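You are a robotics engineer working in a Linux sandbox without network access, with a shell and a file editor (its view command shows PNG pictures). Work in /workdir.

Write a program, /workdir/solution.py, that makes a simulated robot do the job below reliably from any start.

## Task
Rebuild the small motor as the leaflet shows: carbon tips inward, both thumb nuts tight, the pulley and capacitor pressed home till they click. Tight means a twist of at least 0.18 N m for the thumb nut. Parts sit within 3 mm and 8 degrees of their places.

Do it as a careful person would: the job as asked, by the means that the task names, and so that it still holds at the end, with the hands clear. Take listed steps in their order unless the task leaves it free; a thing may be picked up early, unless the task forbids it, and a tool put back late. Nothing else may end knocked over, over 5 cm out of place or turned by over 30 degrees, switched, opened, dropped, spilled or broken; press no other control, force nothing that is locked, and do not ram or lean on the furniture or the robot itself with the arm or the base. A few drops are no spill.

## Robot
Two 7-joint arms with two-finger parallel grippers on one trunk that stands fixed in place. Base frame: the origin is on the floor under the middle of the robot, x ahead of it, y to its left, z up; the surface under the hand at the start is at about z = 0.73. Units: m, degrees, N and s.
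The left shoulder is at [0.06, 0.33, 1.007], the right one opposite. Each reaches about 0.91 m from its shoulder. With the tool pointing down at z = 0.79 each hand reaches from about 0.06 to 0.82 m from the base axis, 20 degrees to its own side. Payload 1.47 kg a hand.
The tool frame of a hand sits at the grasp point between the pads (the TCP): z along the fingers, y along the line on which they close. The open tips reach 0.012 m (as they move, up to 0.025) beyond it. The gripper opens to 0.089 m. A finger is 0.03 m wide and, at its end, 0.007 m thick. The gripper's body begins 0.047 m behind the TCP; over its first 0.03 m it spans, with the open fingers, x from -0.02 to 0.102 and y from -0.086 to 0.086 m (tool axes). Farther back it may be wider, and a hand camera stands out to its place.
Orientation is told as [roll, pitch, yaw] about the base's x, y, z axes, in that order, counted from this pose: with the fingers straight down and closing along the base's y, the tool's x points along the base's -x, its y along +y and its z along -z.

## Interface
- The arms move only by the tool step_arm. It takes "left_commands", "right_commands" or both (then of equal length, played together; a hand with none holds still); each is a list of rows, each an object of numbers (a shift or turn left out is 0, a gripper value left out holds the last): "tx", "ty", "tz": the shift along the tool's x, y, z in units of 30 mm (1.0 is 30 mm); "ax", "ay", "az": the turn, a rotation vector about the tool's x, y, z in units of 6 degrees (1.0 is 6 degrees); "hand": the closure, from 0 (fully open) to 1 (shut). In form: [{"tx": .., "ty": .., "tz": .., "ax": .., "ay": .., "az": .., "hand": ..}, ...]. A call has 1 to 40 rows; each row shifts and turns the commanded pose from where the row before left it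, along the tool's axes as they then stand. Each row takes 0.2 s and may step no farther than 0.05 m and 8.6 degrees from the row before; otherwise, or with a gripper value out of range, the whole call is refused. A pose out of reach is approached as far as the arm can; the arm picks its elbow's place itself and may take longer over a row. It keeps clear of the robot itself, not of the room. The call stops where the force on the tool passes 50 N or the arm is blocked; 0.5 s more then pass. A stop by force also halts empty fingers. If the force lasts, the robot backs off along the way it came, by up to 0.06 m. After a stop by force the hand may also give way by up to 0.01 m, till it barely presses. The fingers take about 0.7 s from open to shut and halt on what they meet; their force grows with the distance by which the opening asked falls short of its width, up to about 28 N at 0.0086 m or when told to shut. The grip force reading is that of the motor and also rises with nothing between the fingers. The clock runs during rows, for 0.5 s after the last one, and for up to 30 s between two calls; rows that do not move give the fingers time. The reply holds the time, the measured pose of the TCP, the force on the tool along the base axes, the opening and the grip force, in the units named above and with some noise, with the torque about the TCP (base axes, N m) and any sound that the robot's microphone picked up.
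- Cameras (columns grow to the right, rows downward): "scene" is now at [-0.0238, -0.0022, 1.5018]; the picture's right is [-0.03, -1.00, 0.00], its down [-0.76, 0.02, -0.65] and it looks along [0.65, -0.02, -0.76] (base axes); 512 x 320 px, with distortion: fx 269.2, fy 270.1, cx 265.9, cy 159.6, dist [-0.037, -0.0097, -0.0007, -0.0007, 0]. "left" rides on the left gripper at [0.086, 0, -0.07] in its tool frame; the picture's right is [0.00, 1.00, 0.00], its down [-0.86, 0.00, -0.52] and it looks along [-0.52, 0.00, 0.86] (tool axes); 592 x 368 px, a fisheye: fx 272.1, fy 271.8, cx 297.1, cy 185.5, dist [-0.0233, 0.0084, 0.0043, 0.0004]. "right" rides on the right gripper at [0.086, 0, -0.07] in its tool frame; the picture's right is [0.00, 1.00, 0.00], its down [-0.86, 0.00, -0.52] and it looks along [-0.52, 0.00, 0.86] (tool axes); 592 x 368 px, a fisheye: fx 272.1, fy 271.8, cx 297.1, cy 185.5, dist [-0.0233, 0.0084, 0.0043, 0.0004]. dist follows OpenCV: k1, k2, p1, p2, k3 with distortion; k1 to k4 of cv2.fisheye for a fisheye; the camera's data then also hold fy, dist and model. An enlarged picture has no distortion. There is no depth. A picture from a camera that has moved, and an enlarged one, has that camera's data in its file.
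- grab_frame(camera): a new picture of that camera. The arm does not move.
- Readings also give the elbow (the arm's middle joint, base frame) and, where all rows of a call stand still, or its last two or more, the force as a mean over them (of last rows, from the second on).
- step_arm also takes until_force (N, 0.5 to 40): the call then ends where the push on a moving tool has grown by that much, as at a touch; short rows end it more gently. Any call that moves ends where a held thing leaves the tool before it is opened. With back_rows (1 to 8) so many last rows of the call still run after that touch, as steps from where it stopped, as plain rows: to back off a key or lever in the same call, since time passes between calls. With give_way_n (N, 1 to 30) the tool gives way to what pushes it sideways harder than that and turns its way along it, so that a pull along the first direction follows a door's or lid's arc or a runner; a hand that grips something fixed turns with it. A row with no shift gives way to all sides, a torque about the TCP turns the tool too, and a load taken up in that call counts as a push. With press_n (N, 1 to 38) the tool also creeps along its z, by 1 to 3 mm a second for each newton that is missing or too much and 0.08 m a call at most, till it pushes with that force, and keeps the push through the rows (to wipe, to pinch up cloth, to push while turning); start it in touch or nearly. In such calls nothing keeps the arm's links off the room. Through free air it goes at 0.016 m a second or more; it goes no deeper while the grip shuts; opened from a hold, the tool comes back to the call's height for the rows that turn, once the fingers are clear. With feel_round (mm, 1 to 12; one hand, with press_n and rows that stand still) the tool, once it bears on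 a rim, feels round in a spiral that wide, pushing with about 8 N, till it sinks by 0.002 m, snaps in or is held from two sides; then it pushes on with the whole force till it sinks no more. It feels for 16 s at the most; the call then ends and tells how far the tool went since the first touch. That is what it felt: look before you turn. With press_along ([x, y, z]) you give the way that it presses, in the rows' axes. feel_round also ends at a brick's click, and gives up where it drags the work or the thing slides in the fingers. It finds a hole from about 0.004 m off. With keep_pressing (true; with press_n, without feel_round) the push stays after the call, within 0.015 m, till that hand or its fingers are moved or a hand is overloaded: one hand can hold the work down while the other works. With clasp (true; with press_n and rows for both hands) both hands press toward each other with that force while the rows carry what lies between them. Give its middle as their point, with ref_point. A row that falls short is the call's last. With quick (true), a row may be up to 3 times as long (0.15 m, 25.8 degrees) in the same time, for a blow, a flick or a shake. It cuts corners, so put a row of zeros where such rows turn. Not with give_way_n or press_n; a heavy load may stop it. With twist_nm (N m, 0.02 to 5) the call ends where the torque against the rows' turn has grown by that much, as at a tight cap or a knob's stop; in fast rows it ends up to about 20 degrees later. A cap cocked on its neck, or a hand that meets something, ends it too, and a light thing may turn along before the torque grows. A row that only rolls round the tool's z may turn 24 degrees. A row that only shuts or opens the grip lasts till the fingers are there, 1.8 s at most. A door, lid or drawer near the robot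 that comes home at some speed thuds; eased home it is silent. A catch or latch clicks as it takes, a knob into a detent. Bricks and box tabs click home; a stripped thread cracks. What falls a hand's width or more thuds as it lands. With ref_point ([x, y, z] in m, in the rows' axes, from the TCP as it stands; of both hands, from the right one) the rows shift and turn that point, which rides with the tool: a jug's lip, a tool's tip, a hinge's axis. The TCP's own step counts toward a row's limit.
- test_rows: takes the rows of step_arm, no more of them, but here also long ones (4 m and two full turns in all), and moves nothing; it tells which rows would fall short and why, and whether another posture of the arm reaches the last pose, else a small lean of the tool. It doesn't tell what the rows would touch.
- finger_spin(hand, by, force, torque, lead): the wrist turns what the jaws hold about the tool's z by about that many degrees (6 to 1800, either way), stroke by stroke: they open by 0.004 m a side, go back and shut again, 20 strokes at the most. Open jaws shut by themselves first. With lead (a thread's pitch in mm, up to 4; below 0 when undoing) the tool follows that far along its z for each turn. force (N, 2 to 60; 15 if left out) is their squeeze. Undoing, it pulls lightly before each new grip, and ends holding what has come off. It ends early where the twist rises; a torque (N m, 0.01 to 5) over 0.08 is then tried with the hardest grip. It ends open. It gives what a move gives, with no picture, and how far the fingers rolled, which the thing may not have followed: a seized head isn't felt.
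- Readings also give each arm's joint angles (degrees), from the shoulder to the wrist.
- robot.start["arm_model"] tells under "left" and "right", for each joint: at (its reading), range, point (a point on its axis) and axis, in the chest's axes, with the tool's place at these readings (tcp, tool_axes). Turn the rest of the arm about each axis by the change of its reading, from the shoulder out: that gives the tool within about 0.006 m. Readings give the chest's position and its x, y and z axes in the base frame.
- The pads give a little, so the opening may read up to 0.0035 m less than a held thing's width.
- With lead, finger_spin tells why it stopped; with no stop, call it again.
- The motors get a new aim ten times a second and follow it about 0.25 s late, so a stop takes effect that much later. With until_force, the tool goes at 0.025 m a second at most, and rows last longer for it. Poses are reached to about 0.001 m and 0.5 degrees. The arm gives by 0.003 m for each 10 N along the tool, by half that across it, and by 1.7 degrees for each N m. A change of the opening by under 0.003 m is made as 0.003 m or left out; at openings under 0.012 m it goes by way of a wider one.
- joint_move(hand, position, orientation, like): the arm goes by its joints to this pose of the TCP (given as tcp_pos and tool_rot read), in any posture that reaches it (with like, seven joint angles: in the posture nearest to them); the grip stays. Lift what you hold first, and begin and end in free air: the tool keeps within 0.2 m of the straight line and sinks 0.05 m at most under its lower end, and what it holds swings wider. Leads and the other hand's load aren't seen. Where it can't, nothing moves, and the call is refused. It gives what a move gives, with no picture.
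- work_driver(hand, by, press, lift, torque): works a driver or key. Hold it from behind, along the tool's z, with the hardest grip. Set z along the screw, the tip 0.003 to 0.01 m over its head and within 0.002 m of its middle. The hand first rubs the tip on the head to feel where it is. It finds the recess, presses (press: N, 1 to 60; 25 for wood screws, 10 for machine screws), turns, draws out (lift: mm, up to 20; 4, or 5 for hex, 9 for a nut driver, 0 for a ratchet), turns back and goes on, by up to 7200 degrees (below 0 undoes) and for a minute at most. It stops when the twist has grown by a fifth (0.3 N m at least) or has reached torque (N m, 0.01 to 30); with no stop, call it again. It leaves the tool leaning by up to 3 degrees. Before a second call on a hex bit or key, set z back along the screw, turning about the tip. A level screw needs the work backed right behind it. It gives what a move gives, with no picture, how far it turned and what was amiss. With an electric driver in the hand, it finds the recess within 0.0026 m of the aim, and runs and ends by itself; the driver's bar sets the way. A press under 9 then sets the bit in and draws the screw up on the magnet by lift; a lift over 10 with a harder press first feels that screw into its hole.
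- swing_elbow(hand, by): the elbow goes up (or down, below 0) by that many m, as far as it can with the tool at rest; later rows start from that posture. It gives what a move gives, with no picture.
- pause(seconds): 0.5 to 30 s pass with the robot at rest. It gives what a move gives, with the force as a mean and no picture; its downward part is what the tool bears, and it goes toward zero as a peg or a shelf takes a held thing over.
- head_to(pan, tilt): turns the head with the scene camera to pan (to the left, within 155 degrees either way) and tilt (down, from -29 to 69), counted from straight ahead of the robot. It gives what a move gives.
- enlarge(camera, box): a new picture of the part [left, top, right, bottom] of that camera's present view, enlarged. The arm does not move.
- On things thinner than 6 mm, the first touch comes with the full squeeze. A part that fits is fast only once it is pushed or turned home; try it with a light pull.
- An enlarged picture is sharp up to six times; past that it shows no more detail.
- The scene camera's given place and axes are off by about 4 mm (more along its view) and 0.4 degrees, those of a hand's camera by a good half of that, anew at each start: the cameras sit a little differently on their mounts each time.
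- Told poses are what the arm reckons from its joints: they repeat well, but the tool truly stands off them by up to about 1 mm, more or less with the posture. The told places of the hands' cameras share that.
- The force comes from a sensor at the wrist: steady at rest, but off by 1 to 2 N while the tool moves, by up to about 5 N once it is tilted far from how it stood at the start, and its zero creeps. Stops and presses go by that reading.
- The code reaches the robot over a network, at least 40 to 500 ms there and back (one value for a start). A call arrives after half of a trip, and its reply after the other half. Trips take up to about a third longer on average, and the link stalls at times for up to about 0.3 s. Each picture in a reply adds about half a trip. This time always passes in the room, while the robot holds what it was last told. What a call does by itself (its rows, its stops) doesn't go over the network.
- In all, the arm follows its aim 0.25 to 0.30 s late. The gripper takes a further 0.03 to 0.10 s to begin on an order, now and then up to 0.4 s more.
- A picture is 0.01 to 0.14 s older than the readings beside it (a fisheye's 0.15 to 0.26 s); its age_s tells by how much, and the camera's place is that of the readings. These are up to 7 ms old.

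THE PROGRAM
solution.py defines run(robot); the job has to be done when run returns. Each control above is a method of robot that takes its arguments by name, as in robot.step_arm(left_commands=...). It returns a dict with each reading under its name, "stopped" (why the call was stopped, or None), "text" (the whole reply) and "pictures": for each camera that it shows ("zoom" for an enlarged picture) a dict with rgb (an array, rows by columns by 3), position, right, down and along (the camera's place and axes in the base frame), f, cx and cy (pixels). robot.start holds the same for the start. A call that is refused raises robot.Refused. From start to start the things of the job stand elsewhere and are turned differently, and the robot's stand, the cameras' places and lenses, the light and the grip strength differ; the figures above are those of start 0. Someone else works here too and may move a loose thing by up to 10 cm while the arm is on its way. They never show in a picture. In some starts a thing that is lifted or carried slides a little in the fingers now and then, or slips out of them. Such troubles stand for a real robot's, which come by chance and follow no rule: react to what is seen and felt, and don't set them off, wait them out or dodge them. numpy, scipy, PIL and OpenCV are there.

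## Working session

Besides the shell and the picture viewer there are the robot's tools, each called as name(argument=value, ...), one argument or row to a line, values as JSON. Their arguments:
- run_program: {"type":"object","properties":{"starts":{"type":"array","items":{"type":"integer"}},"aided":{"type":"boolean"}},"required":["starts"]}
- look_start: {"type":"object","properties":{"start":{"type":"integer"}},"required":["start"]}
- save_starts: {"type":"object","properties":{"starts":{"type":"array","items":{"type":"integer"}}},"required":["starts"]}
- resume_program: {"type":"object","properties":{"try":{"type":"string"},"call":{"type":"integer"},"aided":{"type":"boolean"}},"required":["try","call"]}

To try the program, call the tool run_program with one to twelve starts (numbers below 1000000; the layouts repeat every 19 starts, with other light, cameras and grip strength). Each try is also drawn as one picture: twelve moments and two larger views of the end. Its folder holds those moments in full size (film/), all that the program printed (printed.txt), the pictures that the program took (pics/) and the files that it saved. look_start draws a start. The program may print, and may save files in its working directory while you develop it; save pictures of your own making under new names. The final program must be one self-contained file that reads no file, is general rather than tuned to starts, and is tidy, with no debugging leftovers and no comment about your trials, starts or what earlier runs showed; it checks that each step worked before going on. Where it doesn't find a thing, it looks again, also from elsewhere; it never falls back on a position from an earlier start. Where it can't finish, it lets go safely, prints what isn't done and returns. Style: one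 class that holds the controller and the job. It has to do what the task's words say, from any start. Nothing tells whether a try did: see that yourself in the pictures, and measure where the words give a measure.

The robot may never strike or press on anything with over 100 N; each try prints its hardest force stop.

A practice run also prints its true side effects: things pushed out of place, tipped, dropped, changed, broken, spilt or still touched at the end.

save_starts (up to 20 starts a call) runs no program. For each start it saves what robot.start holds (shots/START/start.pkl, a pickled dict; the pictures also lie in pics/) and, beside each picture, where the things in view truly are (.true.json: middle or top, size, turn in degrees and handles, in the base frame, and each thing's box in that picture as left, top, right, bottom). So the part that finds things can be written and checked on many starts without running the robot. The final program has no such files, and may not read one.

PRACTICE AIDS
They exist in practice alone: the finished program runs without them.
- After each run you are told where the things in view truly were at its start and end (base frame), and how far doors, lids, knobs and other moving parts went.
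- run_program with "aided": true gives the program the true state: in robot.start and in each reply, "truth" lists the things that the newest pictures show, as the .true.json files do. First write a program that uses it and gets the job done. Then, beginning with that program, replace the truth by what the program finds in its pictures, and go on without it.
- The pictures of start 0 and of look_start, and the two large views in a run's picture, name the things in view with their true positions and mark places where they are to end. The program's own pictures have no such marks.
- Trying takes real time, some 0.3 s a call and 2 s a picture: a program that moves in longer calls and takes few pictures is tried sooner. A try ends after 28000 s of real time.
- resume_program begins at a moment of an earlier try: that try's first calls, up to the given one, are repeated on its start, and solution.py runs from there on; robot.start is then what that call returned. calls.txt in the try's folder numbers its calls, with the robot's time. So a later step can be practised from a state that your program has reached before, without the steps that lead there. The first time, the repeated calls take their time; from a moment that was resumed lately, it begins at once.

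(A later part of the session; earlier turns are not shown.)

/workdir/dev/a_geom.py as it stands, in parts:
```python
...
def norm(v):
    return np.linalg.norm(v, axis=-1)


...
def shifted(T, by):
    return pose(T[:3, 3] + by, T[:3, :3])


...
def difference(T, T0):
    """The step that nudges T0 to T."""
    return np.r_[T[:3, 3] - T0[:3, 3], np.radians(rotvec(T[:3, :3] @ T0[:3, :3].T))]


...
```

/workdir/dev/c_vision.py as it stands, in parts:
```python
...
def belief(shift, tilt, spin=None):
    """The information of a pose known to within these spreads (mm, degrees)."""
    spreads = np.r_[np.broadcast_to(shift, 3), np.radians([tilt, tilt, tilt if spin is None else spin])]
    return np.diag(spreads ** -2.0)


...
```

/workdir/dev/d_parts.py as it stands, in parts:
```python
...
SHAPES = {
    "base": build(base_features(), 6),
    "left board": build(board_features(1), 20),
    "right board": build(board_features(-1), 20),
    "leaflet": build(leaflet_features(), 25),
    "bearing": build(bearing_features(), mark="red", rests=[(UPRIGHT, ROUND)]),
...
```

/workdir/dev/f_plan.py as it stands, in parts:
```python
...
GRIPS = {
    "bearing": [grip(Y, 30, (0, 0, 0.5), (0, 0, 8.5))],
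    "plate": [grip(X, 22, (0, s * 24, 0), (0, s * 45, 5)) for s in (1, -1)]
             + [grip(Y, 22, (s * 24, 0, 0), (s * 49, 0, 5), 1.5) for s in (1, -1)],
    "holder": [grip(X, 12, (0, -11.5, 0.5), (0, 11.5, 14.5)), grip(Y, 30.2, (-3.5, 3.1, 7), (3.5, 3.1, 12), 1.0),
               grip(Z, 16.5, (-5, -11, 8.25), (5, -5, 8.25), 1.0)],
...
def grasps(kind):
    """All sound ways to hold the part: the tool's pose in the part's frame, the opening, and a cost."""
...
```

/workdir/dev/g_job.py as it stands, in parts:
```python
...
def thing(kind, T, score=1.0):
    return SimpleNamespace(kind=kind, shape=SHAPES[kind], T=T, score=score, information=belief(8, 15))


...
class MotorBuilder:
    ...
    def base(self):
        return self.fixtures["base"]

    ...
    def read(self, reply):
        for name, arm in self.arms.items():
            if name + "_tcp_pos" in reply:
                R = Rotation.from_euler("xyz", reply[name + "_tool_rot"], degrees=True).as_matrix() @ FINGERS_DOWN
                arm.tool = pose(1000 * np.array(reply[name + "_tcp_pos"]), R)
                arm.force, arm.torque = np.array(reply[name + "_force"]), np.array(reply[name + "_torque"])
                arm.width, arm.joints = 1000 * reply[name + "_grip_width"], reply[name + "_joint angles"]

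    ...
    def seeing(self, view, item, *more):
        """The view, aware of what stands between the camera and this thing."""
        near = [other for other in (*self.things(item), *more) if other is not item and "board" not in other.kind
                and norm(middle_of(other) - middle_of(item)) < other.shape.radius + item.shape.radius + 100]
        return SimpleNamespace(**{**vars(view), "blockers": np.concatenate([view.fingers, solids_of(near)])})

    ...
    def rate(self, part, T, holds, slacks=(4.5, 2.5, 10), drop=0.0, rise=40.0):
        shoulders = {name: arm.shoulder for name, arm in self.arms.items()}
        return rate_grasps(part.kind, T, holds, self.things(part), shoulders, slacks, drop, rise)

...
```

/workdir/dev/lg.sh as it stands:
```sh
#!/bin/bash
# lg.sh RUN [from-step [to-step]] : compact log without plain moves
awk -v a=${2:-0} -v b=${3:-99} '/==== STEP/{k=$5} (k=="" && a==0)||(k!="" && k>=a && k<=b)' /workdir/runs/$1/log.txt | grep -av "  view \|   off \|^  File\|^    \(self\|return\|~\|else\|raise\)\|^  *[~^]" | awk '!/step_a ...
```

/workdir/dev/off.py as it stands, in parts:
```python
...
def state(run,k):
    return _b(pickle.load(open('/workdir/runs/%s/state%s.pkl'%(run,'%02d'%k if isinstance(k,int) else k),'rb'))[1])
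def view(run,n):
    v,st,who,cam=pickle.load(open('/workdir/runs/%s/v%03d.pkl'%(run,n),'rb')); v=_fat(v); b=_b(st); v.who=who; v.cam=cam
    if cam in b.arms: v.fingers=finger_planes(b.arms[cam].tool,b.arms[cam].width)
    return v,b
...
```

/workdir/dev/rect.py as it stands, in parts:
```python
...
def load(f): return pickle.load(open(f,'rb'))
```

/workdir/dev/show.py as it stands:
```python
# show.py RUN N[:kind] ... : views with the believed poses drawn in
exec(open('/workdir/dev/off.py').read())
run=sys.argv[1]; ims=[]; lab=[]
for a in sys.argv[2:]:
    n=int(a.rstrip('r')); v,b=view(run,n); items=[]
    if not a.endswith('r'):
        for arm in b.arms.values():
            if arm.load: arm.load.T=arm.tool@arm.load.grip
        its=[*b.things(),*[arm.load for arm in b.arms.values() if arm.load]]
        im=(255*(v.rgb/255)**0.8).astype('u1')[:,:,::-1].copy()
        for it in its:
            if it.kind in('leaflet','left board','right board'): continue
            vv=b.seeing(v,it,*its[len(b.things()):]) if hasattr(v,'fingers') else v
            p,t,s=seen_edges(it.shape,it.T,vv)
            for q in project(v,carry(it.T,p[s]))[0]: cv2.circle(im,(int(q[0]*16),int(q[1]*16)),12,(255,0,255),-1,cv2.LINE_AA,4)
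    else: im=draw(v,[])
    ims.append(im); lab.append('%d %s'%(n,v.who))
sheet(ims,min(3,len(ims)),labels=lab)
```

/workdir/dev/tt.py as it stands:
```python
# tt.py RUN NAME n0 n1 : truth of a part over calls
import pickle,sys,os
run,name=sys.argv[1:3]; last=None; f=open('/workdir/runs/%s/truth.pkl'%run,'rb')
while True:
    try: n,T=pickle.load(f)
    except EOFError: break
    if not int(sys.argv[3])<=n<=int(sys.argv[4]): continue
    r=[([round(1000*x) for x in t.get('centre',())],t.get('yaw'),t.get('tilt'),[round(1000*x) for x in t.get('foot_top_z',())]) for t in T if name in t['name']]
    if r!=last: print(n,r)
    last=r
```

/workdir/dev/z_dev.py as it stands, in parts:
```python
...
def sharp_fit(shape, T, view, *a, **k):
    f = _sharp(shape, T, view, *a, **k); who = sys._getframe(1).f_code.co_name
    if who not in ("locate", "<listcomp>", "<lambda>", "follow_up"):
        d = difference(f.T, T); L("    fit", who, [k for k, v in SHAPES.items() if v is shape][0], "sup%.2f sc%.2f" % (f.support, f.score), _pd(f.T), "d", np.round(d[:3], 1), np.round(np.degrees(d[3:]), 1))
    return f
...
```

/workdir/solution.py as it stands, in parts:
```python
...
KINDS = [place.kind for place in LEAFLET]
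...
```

View /tmp/m1.png

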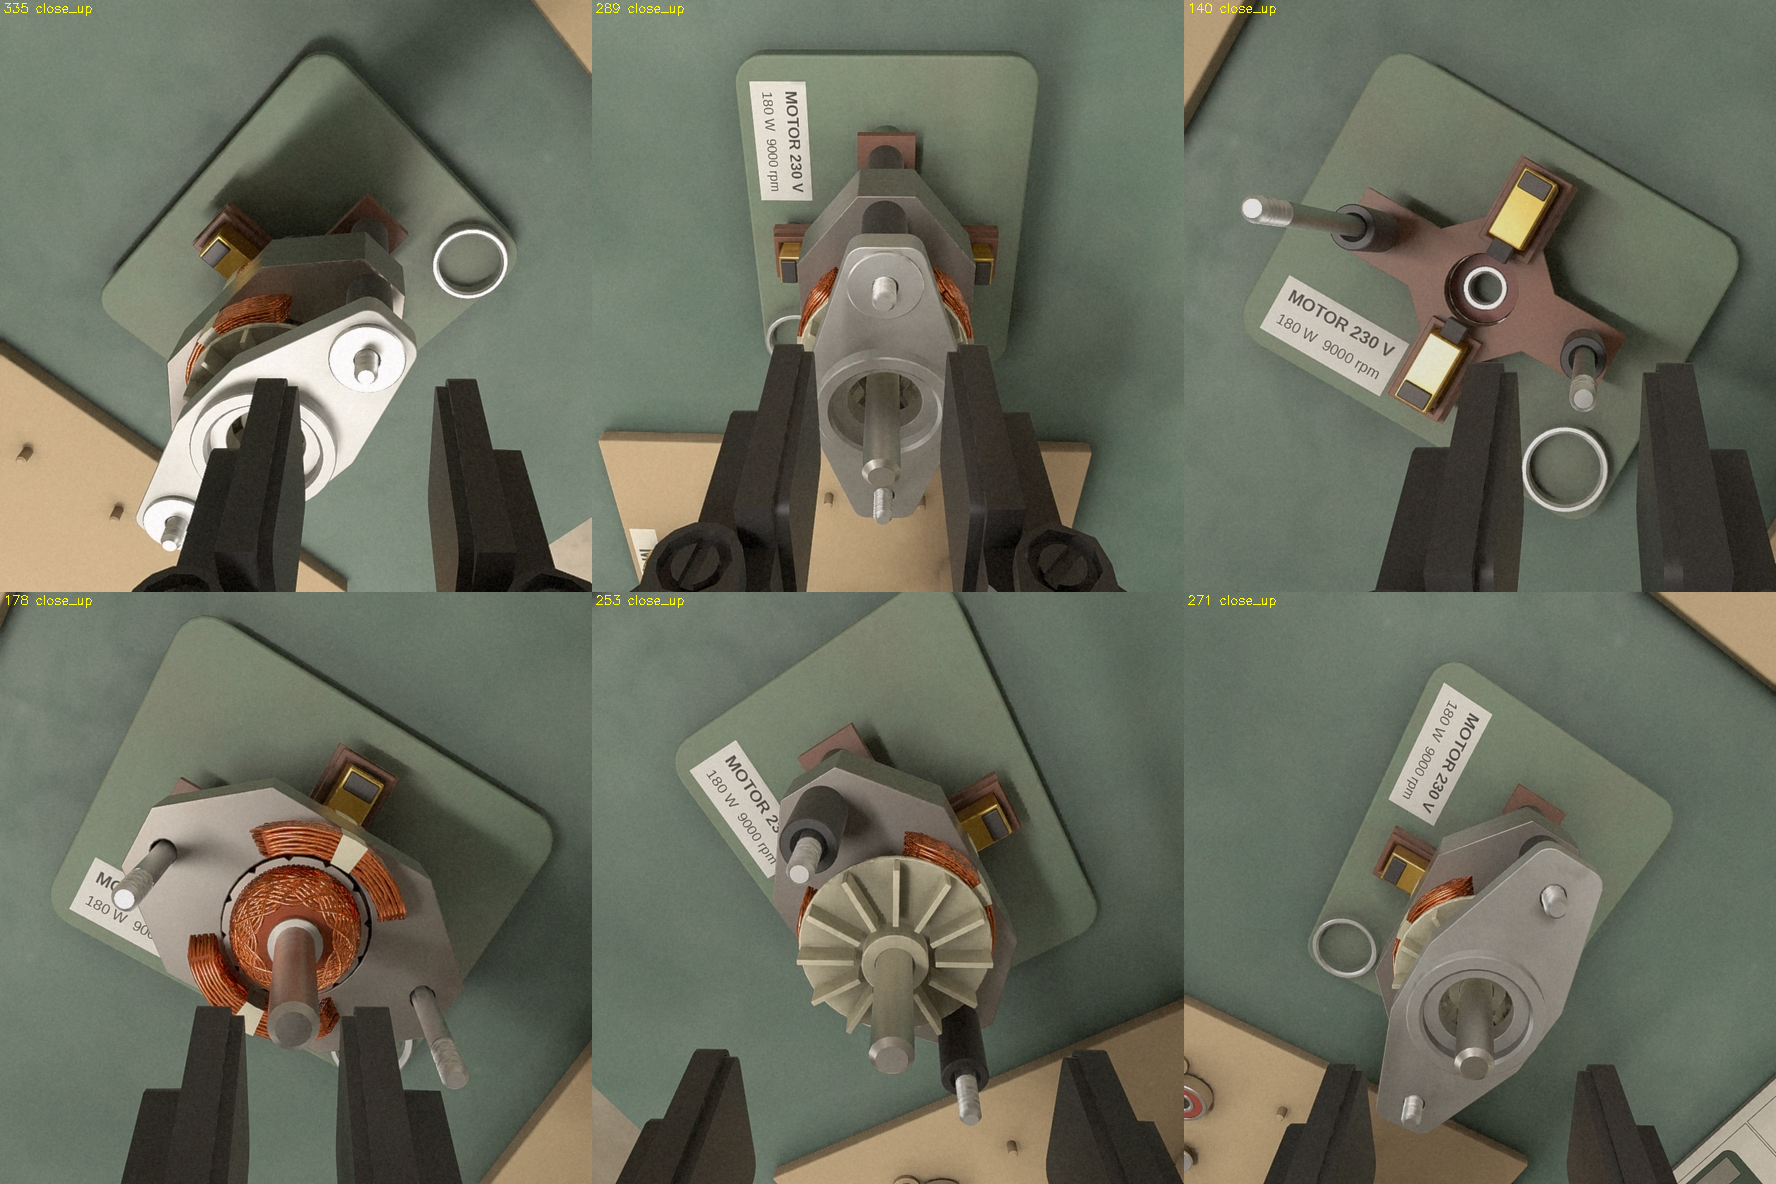

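```bash
cd /workdir && export OMP_NUM_THREADS=1 && cat > /tmp/t4.py <<'E'
exec(open('/workdir/dev/off.py').read())
def L(*a): pass
P=[('015',48),('016',67),('016',84),('016',102),('016',120),('018',140),('018',159),('018',178),('018',197),('018',234),('018',253),('018',271),('018',289),('018',335),('019',362),('019',386),('019',410),('019',432),('019',451)]
end=state('019_start0','_end'); locs=[p.local for p in end.built]
locs[14]=shifted(locs[14],3*Z); locs[18]=shifted(locs[18],-0.5*Z)
def chk(b,v,k,dz=0):
    T=b.base.T@shifted(locs[k],dz*Z); p=thing(KINDS[k],T); p.shape=SHAPES[KINDS[k]]
    sv=b.built; b.built=[q for q in b.built[:k]]
    f=sharp_fit(p.shape,T,b.seeing(v,p),belief((0.4,0.4,2.5),1.5),reaches=(2.0,1.2,.7,.45)); b.built=sv
    d=difference(f.T,T); return 's%.2f c%.2f xy%.1f z%+.1f t%.1f'%(f.support,f.score,norm(d[:2]),d[2],np.degrees(norm(d[3:5])))
prev=None
for k,(r,n) in enumerate(P):
    v,b=view(r+'_start0',n); base=b.base
    b.base.T=sharp_fit(base.shape,base.T,b.seeing(v,base),belief((2,2,.7),.15,1),reaches=(3,2,1.2,.7,.5)).T
    for it in b.built: it.T=b.base.T@it.local
    print('%2d %-9s'%(k,KINDS[k]),chk(b,v,k),'| 4 up:',chk(b,v,k,-4),'| absent:',chk(*prev,k) if prev else '')
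    prev=(b,v)
E
python /tmp/t4.py
```

```text
 0 bearing   s0.97 c1.43 xy0.3 z+0.5 t0.8 | 4 up: s0.99 c1.44 xy0.4 z+3.9 t0.7 | absent: 
 1 plate     s0.90 c1.22 xy0.5 z+0.5 t0.1 | 4 up: s0.54 c0.93 xy0.2 z+0.6 t0.5 | absent: s0.20 c0.30 xy0.3 z-3.4 t0.4
 2 holder    s0.91 c1.15 xy0.2 z-0.3 t0.5 | 4 up: s0.64 c0.89 xy0.3 z+1.2 t1.0 | absent: s0.32 c0.24 xy0.5 z-0.8 t1.2
 3 holder    s0.91 c1.21 xy0.3 z-1.4 t0.8 | 4 up: s0.97 c1.24 xy0.3 z+0.9 t0.8 | absent: s0.26 c0.27 xy0.2 z+0.5 t0.6
 4 sleeve    s0.88 c1.07 xy0.3 z+2.4 t0.5 | 4 up: s0.87 c1.08 xy0.3 z+4.6 t0.7 | absent: s0.06 c0.10 xy0.1 z-1.0 t0.0
 5 sleeve    s0.94 c1.09 xy0.6 z+1.0 t0.9 | 4 up: s0.91 c1.04 xy0.1 z+2.5 t0.5 | absent: s0.04 c0.04 xy0.1 z-0.7 t0.7
 6 stator    s0.85 c1.08 xy0.5 z-0.5 t0.6 | 4 up: s0.85 c1.08 xy0.5 z+3.4 t0.5 | absent: s0.17 c0.14 xy0.2 z+0.6 t1.0
 7 rotor     s0.80 c0.93 xy0.4 z+0.4 t0.1 | 4 up: s0.71 c0.90 xy0.3 z+2.6 t0.6 | absent: s0.28 c0.33 xy0.1 z+2.3 t0.8
 8 sleeve    s0.87 c1.14 xy0.2 z-0.1 t0.5 | 4 up: s0.57 c0.84 xy0.3 z-2.2 t0.8 | absent: s0.15 c0.20 xy0.1 z+1.1 t1.6
 9 sleeve    s0.91 c1.22 xy0.1 z+0.3 t0.4 | 4 up: s0.91 c1.22 xy0.0 z+4.0 t0.5 | absent: s0.28 c0.31 xy0.3 z+0.1 t0.9
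10 fan       s0.92 c1.15 xy0.3 z+0.1 t0.4 | 4 up: s0.92 c1.15 xy0.2 z+4.0 t0.4 | absent: s0.24 c0.20 xy0.6 z-1.0 t0.5
11 bracket   s0.79 c1.10 xy0.3 z+0.4 t0.2 | 4 up: s0.27 c0.74 xy0.2 z+0.1 t0.8 | absent: s0.13 c0.13 xy0.2 z-1.5 t1.0
12 washer    s0.81 c1.02 xy0.3 z-0.6 t0.9 | 4 up: s0.00 c0.00 xy0.0 z+0.0 t0.0 | absent: s0.14 c0.44 xy0.2 z+0.2 t0.2
13 washer    s0.91 c1.08 xy0.1 z-0.4 t1.9 | 4 up: s0.00 c0.00 xy0.0 z+0.0 t0.0 | absent: s0.12 c0.42 xy0.1 z+0.6 t0.5
14 bearing   s0.86 c1.11 xy0.7 z+0.5 t0.6 | 4 up: s0.00 c0.00 xy0.2 z-0.3 t1.0 | absent: s0.32 c0.54 xy0.0 z-0.4 t0.1
15 nut       s0.83 c1.16 xy0.4 z-0.1 t1.5 | 4 up: s0.82 c1.16 xy0.2 z+3.4 t1.2 | absent: s0.16 c0.15 xy0.1 z+0.3 t0.8
16 nut       s0.90 c1.18 xy0.3 z+0.1 t0.2 | 4 up: s0.37 c0.72 xy0.1 z+0.4 t1.1 | absent: s0.14 c0.09 xy0.1 z-1.4 t0.5
17 capacitor s0.42 c0.89 xy0.2 z+0.1 t0.9 | 4 up: s0.43 c0.90 xy0.1 z+2.6 t0.5 | absent: s0.18 c0.26 xy0.1 z-0.4 t0.6
18 pulley    s0.94 c1.11 xy0.6 z-0.5 t1.7 | 4 up: s0.94 c1.12 xy0.6 z+3.5 t1.7 | absent: s0.07 c0.03 xy0.1 z-1.2 t0.5
```

```bash
cd /workdir && export OMP_NUM_THREADS=1 && ls runs/019_start0/v4* | xargs -n1 basename | tr '\n' ' '; python dev/show.py 019_start0 432r 432 451r 410r 362r 386r; W=230 dev/lg.sh 019_start0 17 17; grep -a "^\[42[0-9]" runs/019_start0/log.txt | cut -c1-200
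```

```text
v402.pkl v404.pkl v406.pkl v410.pkl v414.pkl v417.pkl v422.pkl v423.pkl v432.pkl v436.pkl v438.pkl v443.pkl v444.pkl v451.pkl [410 1184] ==== STEP 17 capacitor call 410
[412 1193] joint_ r 0 {'position': [0.33, -0.58, 1.01], 'orientation': [0.0, 0.0, 137.20259816176582], 'like': [-43, -21, 0, 131, 0, 70, 0]} [330.3 -580.3 1010. ] F [-0.2 -1. 0.1]  w30.0 j-1,0
[414 1198] note capacitor sc1.22 [724.4 174.6 755. ] z[0.32 0.95 -0.04] 
[417 1210] note capacitor sc1.17 [727.8 175.2 751.6] z[0.3 0.95 0. ] 
[417 1210] plan capacitor 4.1 left w 24 [19. 0. 35.] yaw-107 lean-15 roll0 c1.8 l0.0 | yaw-165 lean75 roll-0 c2.0 l0.0 
[419 1215] step_a l 9 {'until_force': 6} [731.8 188.5 769.9] F [0.2 -0.2 1. ]  w33.2 j15,79
[422 1222] fit register base sup0.83 sc1.21 [605.7 -0.2 743.4] z[0. 0. 1.] yaw-90.1 d [1.6 -0.6 0.2] [-0. -0. 0.1]
[423 1222] held sup0.98 sc1.13
[423 1222] sight capacitor [0.8 0.2 0.6] [0. -0.3 0. ] 
[428 1231] step_a l 10 {'until_force': 6} [544.6 -61.1 787.2] F [-3.2 -0.8 -0.4]  w24.4 j7,148 stopped in row 4 (left hand): FORCE
[428 1231] SHORT 9.56 gate 6.0 lift 0.0 probe 0 0
[429 1234] step_a l 10 {'press_n': 30, 'press_along': [np.float64(-0.9677091704819714), np.float64(0.004399216890444049), np.float64(0.252030966858928)]} [545.5 -61.6 777.8] F [-16.6 9. 29.1]  w24.4 j6,150 heard: snap
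[432 1238] fit register base sup0.84 sc1.12 [605.5 -0.5 743.5] z[0. 0. 1.] yaw-90.1 d [-0.1 -0.3 0.1] [0. 0. -0.1]
[432 1238] fit put capacitor sup0.53 sc0.95 [564.8 -55.8 743.3] z[-0.044 -0.02 0.999] yaw27.8 d [1.4 0.7 -0.2] [1.2 -2.5 0. ]
[420 1216]   step_a l 1  [731.8 188.9 769.7] F [ 0.1 -0.3  1. ] M [0.1  0.03 0.01] w24.4 j15,79
[420 1216]      off [-0.2  0.3 -1.1] [0.  0.1 0.2]
[421 1222]   step_a l 23  [519.4 -67.7 926.2] F [-1.5 -1.  -1. ] M [ 0.09 -0.12  0.09] w24.4 j10,136
[421 1222]      off [ 0.  -0.8 -1.7] [-0.1 -0.1  0. ]
[422 1222]   view left [174. 161. 341. 328.] register
[422 1222]     fit register base sup0.83 sc1.21 [605.7  -0.2 743.4] z[0. 0. 1.] yaw-90.1 d [ 1.6 -0.6  0.2] [-0.  -0.   0.1]
[423 1222]   view left [234. 187. 360. 313.] close_up
[423 1222]     held sup0.98 sc1.13
[423 1222]     sight capacitor [0.8 0.2 0.6] [ 0.  -0.3  0. ] 
[424 1224]   step_a l 1  [545.6 -61.9 926.2] F [-1.3 -0.8 -0.9] M [ 0.08 -0.1   0.08] w24.4 j9,135
[424 1224]      off [ 0.3 -1.  -0.7] [0.3 0.3 0. ]
[425 1227]   step_a l 11  [545.6 -60.8 788.2] F [-1.1 -0.6 -0.5] M [ 0.05 -0.03  0.05] w24.4 j7,148
[425 1227]      off [ 0.3  0.1 -1.4] [ 0.2 -0.1  0.1]
[426 1228]   step_a l 2  [545.7 -60.9 789.6] F [-1.7 -1.1 -0.7] M [ 0.08 -0.08  0.09] w24.4 j7,148
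[427 1229]   step_a l 2  [545.6 -60.9 789.5] F [-1.4 -1.  -0.7] M [ 0.08 -0.08  0.1 ] w24.4 j7,148
[427 1229]      off [ 0.3 -0.  -0.1] [-0.3  0.4  0.1]
[428 1231]   step_a l 10 {'until_force': 6} [544.6 -61.1 787.2] F [-3.2 -0.8 -0.4] M [ 0.09 -0.04  0.1 ] w24.4 j7,148 stopped in row 4 (left hand): FORCE
[428 1231]      off [-0.7 -0.2 11.6] [ 0.3 -0.   0.1]
[428 1231]     SHORT 9.56 gate 6.0 lift 0.0 probe 0 0
[429 1234]   step_a l 10 {'press_n': 30, 'press_along': [np.float64(-0.9677091704819714), np.float64(0.004399216890444049), np.float64(0.252030966858928)]} [545.5 -61.6 777.8] F [-16.6   9.   29.1] M 
[429 1234]      off [ 0.9 -0.5 -9.4] [ 0.2 -1.8  0.8]
```

```bash
cd /workdir && export OMP_NUM_THREADS=1 && python dev/show.py 019_start0 432r 432 451r 410r 362r 423r
```

```text
(no output)
```

```bash
cd /workdir && ls runs/019_start0 | grep -v "^v[0-9]" | tr '\n' ' '; ls runs/019_start0/film; cat runs/019_start0/printed.txt | tail -30 | cut -c1-250
```

```text
calls.txt film film.png log.txt pics printed.txt solution.py state14.pkl state15.pkl state16.pkl state17.pkl state18.pkl state_end.pkl truth.pkl 00_293s.png
01_335s.png
02_402s.png
03_446s.png
04_496s.png
05_583s.png
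06_648s.png
07_760s.png
08_899s.png
09_1012s.png
10_1216s.png
11_1292s.png
[339] the bearing has been moved
built 19 t 1291.4 calls 451 cpu 36
```

View /tmp/m.png

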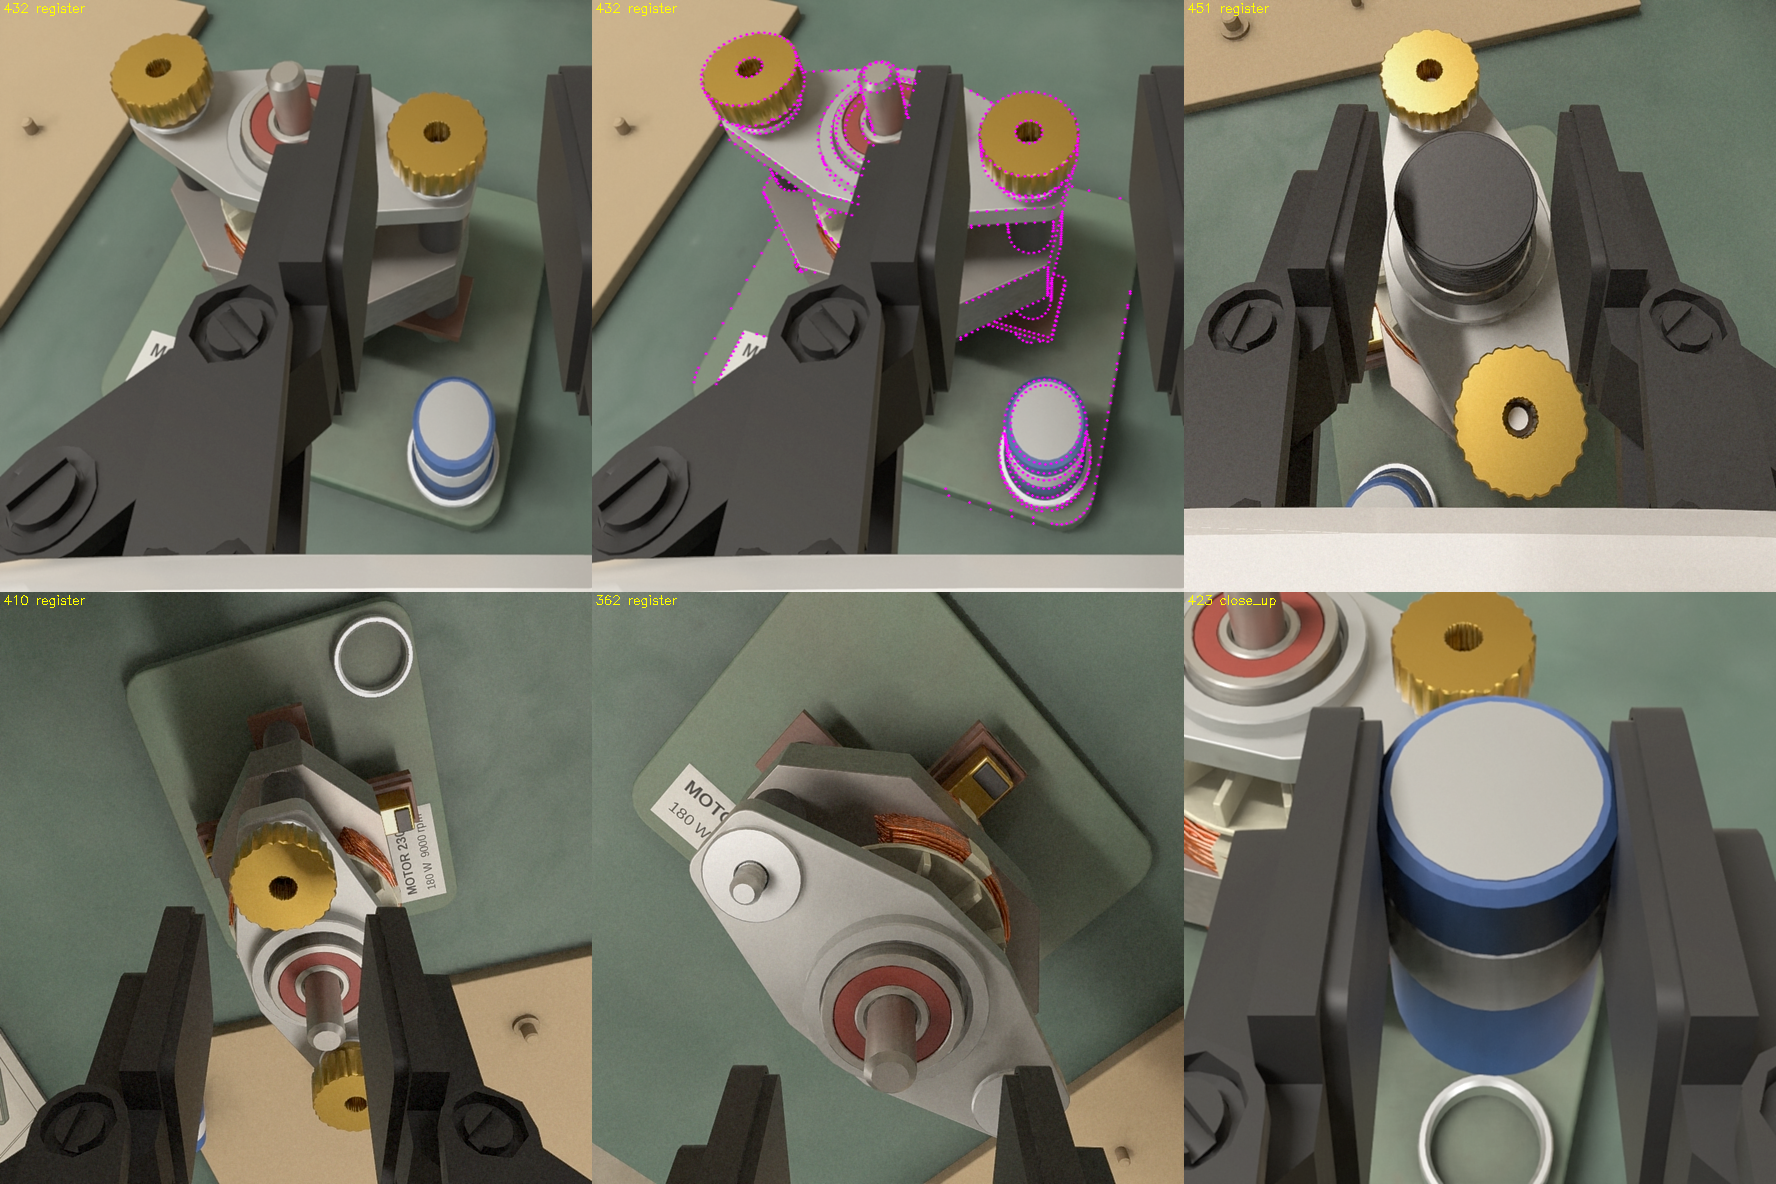

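```bash
cd /workdir && export OMP_NUM_THREADS=1 && cat > /tmp/t5.py <<'E'
exec(open('/workdir/dev/off.py').read())
def L(*a): pass
b=state('015_start0',0)
print(b.table.round(), {k:f.T[:3,3].round() for k,f in b.fixtures.items()})
for k in GRIPS:
    t=time.process_time(); h=grasps(k); t1=time.process_time(); p=[q for q in b.loose if q.kind==k][0]
    b.rate(p,p.T,h); t2=time.process_time()
    print(k,len(h),'%.2f %.2f'%(t1-t,t2-t1))
for r in sorted(glob.glob('/workdir/runs/014_*')):
    b=state(os.path.basename(r),'_end'); print(r[-7:],b.table.round().tolist(),{k[:5]:f.T[:2,3].round().tolist() for k,f in b.fixtures.items()})
E
python /tmp/t5.py
```

```text
[[ 392.  706.]
 [ 394. -704.]
 [1198. -703.]
 [1196.  707.]] {'left board': array([594., 261., 739.]), 'right board': array([ 579., -267.,  739.]), 'base': array([604.,   0., 744.]), 'leaflet': array([824.,  47., 730.])}
bearing 276 0.05 0.13
plate 1666 0.80 0.06
holder 2540 0.65 0.10
sleeve 313 0.04 0.38
stator 636 0.28 0.10
rotor 874 0.31 0.34
fan 612 0.20 0.15
bracket 1000 1.16 0.10
washer 257 0.04 0.06
nut 570 0.09 0.23
capacitor 622 0.17 0.10
pulley 576 0.11 0.11
start19 [[391.0, -701.0], [1198.0, -702.0], [1199.0, 706.0], [393.0, 707.0]] {'left ': [594.0, 261.0], 'right': [579.0, -267.0], 'base': [603.0, 0.0], 'leafl': [822.0, 46.0]}
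start20 [[440.0, 656.0], [440.0, -753.0], [1249.0, -753.0], [1248.0, 656.0]] {'left ': [643.0, 209.0], 'right': [643.0, -311.0], 'base': [654.0, -51.0], 'leafl': [886.0, -91.0]}
start21 [[341.0, 855.0], [346.0, -554.0], [1150.0, -551.0], [1145.0, 858.0]] {'left ': [545.0, 390.0], 'right': [546.0, -126.0], 'base': [555.0, 150.0], 'leafl': [757.0, 125.0]}
start22 [[440.0, -752.0], [1249.0, -753.0], [1252.0, 654.0], [443.0, 656.0]] {'left ': [645.0, 208.0], 'right': [645.0, -311.0], 'base': [655.0, -52.0], 'leafl': [879.0, -61.0]}
start26 [[439.0, -603.0], [1250.0, -604.0], [1252.0, 806.0], [441.0, 807.0]] {'left ': [643.0, 360.0], 'right': [643.0, -157.0], 'base': [655.0, 100.0], 'leafl': [915.0, 88.0]}
start28 [[440.0, -754.0], [1245.0, -757.0], [1249.0, 653.0], [444.0, 656.0]] {'left ': [644.0, 233.0], 'right': [640.0, -337.0], 'base': [655.0, -52.0], 'leafl': [885.0, 44.0]}
start30 [[342.0, 705.0], [345.0, -705.0], [1153.0, -703.0], [1151.0, 707.0]] {'left ': [544.0, 259.0], 'right': [543.0, -261.0], 'base': [554.0, -1.0], 'leafl': [763.0, 72.0]}
start37 [[488.0, -552.0], [1296.0, -555.0], [1302.0, 851.0], [495.0, 855.0]] {'left ': [695.0, 409.0], 'right': [698.0, -125.0], 'base': [705.0, 149.0], 'leafl': [909.0, 60.0]}
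```

```bash
cd /workdir && python - <<'E'
import json,glob
for s in range(19):
    seen={}
    for f in glob.glob('shots/%d/pics/*.true.json'%s):
        d=json.load(open(f)); L=d if isinstance(d,list) else d.get('things',d)
        for t in L:
            if 'centre' in t: seen[(t['name'],tuple(t['centre']))]=t
    out=[]
    for (n,c),t in sorted(seen.items()):
        if 'rotor' in n or 'stator' in n or t.get('tilt',0)>3: out.append('%s%s t%d z%d'%(n.split()[-1][:4],[round(1000*x) for x in c[:2]],t.get('tilt',-1),round(1000*t['foot_top_z'][0])))
    print(s,'; '.join(out))
E
```

```text
0 bear[519, -193] t6 z738; brac[563, -304] t21 z738; stat[721, 290] t0 z739; slee[653, 414] t90 z727; roto[739, -289] t0 z730
1 stat[753, 333] t0 z739; roto[722, -474] t0 z730
2 hold[393, 445] t36 z730; stat[619, 542] t12 z729; roto[668, -280] t0 z730
3 bear[515, 69] t22 z728; brac[650, -397] t7 z738; hold[487, 215] t90 z730; stat[786, 325] t12 z730; slee[512, -457] t90 z727; roto[781, -452] t0 z730
4 stat[655, 322] t0 z739; roto[684, -284] t0 z739
5 bear[578, 243] t7 z738; stat[781, 446] t0 z739; roto[836, -204] t0 z730
6 stat[658, 417] t0 z739; roto[696, -235] t0 z730
7 hold[515, 221] t23 z730; stat[777, 419] t0 z739; roto[864, -117] t90 z722
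8 bear[450, -177] t6 z739; stat[667, 352] t0 z739; slee[387, -157] t90 z727; roto[626, -199] t0 z739
9 bear[489, 305] t21 z728; stat[738, 345] t0 z739; slee[488, -245] t90 z727; roto[786, -425] t0 z730
10 hold[387, 450] t26 z728; stat[665, 535] t0 z739; roto[657, -73] t0 z739
11 bear[399, 301] t28 z727; stat[626, 285] t0 z739; roto[704, -190] t0 z730
12 brac[643, -161] t8 z739; stat[711, 465] t0 z739; roto[767, -303] t0 z730
13 brac[610, -316] t8 z739; stat[722, 248] t0 z739; slee[527, -161] t90 z727; roto[692, -454] t0 z730
14 stat[753, 428] t0 z730; roto[813, -271] t0 z730
15 stat[763, 271] t0 z730; roto[671, -260] t0 z739
16 stat[633, 417] t0 z739; slee[495, 466] t90 z727; wash[500, -239] t19 z745; roto[685, -118] t0 z739
17 stat[641, 470] t0 z739; roto[639, -102] t0 z739
18 brac[695, -141] t16 z739; stat[848, 504] t16 z722; slee[673, 26] t90 z727; roto[761, -25] t0 z739
```

```bash
cd /workdir && grep -a "^\[3[78][0-9]\|^\[36[89]" runs/019_start0/log.txt | grep -av "view\|off" | sed 's/  */ /g' | cut -c1-200; python dev/tt.py 019_start0 nut 370 412; export OMP_NUM_THREADS=1; python dev/show.py 019_start0 378r 380r 382r
```

```text
[368 820] step_a r 10 {'until_force': 6} [ 480.8 -289.7 764.7] F [-0.1 -0.7 -0.4] M [ 0.13 -0.01 0.01] w34.4 j29,16
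[369 822] step_a r 1 [ 481.1 -289.9 764.7] F [ 0.6 -0.5 0.5] M [0.04 0.03 0.01] w25.6 j30,15
[370 827] step_a r 24 [605.6 14.9 920.3] F [ 0.1 -0.3 -0.3] M [0.08 0.02 0.01] w25.6 j43,-43
[371 827] fit register base sup0.78 sc1.07 [603.8 0. 744. ] z[0.001 0.001 1. ] yaw-90.1 d [-0.6 -0.1 0.5] [ 0. 0. -0.1]
[372 827] held sup0.88 sc1.10
[372 827] sight nut [ 0.7 -0.9 -0.2] [-0.2 1.4 0. ] ERR[136.7 246.4 155.8] tilt 1.6/0
[373 830] step_a r 1 [605.4 38.6 921.2] F [ 0. -0.2 -0.4] M [0.07 0.01 0.01] w25.6 j41,-42
[374 832] step_a r 3 [605.4 40.2 900.7] F [ 0.3 -0.5 -0.5] M [0.1 0.06 0. ] w25.6 j41,-41
[375 833] step_a r 2 [605.4 40.1 900.6] F [ 0.4 -0.4 -0.6] M [0.09 0.08 0. ] w25.6 j41,-41
[376 834] step_a r 2 [604.1 39.7 899.7] F [ 0.3 -0.4 -0.3] M [0.1 0.06 0.01] w25.6 j40,-41
[377 837] step_a r 12 {'until_force': 6} [604.9 40.2 890.5] F [ 0.2 -0.6 0.2] M [ 0.07 -0.02 -0.01] w25.6 j40,-41 stopped in row 8 (right hand): FORCE
[377 837] SHORT 6.0 gate 9.6 lift 0.0 probe 0 0
[379 899] finger r 0 {'by': 1800, 'force': 15, 'torque': 0.3, 'lead': 1.0} [605.2 39.8 886.9] F [-0.1 -0.2 0.1] M [0.07 0. 0.02] w38.8 j-13,149 fingers rolled: 1110.0 strokes: 7
[381 960] finger r 0 {'by': 1800, 'force': 15, 'torque': 0.3, 'lead': 1.0} [605.5 40.2 887.6] F [-0.6 1.5 0.1] M [ 0.09 0.02 -0.01] w37.2 j-36,175 fingers rolled: 790.0 strokes: 7
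[383 996] finger r 0 {'by': 1800, 'force': 15, 'torque': 0.3, 'lead': 1.0} [605.8 40.3 889.5] F [ 0.2 -0.4 -0.2] M [0.1 0.03 0. ] w38.0 j-5,43 fingers rolled: 251.0 strokes: 4 stopped: the twist at th
[384 997] step_a r 1 [605.8 40.3 889.5] F [ 0.1 -0.5 -0.2] M [ 0.12 0.01 -0.01] w30.0 j-5,43
[385 998] step_a r 4 [605.2 39.9 928.1] F [-0.1 -0.3 0.1] M [ 0.09 -0.01 0.01] w30.0 j-5,43
[386 998] fit register base sup0.68 sc0.90 [604.4 0.2 743.4] z[-0. 0.001 1. ] yaw-89.9 d [ 0.6 0.2 -0.5] [ 0. -0.1 0.2]
[386 998] fit put nut sup0.83 sc1.16 [604.6 39.9 858.2] z[-0.019 0.034 0.999] yaw90.0 d [ 0.3 -0.5 -0.2] [-1.9 -1.1 -0. ]
[386 998] ==== STEP 16 nut call 386
[386 998] plan nut 0.5 right w 25.6 [ 0. 0. 30.] yaw-170 lean-3 roll-1 c0.1 l0.0 | yaw-135 lean-0 roll0 c0.0 l0.0 
[386 998] plan nut 0.5 right w 25.6 [ 0. 0. 30.] yaw-170 lean-3 roll-1 c0.1 l0.0 | yaw-135 lean-0 roll0 c0.0 l0.0 
[387 1004] step_a r 10 [389. -31.3 931.9] F [-0.4 -0.8 -0.4] M [ 0.14 -0.07 0.05] w30.0 j-0,68
[388 1004] note nut sc1.15 [ 466.1 -228.2 750.3] z[ 0. -0. 1.] ERR[-1.9 2.8 3.3] tilt 0.0/0
[388 1004] plan nut 0.4 right w 25.6 [ 0. 0. 26.] yaw-172 lean-0 roll-0 c0.0 l0.0 | yaw-90 lean-0 roll0 c0.4 l0.0 
[389 1010] step_a r 15 [ 465.6 -228.6 804.1] F [ 0.1 -0.4 -0.3] M [ 0.1 0.03 -0.01] w34.0 j-29,2
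370 [([468, -231, 747], 105.0, 0, [739, 755])]
393 [([467, -230, 747], 106.0, 1, [739, 755])]
394 [([604, -64, 903], -171.0, 1, [894, 911])]
395 [([604, -64, 902], -171.0, 1, [894, 911])]
397 [([604, -40, 902], -172.0, 2, [894, 911])]
398 [([604, -40, 882], -172.0, 2, [873, 890])]
399 [([605, -41, 882], -172.0, 2, [873, 890])]
400 [([604, -40, 883], -172.0, 2, [874, 891])]
401 [([605, -40, 873], -170.0, 0, [865, 881])]
403 [([605, -40, 870], 137.0, 0, [862, 878])]
405 [([605, -40, 867], -33.0, 0, [859, 875])]
407 [([605, -40, 867], 146.0, 0, [859, 875])]
```

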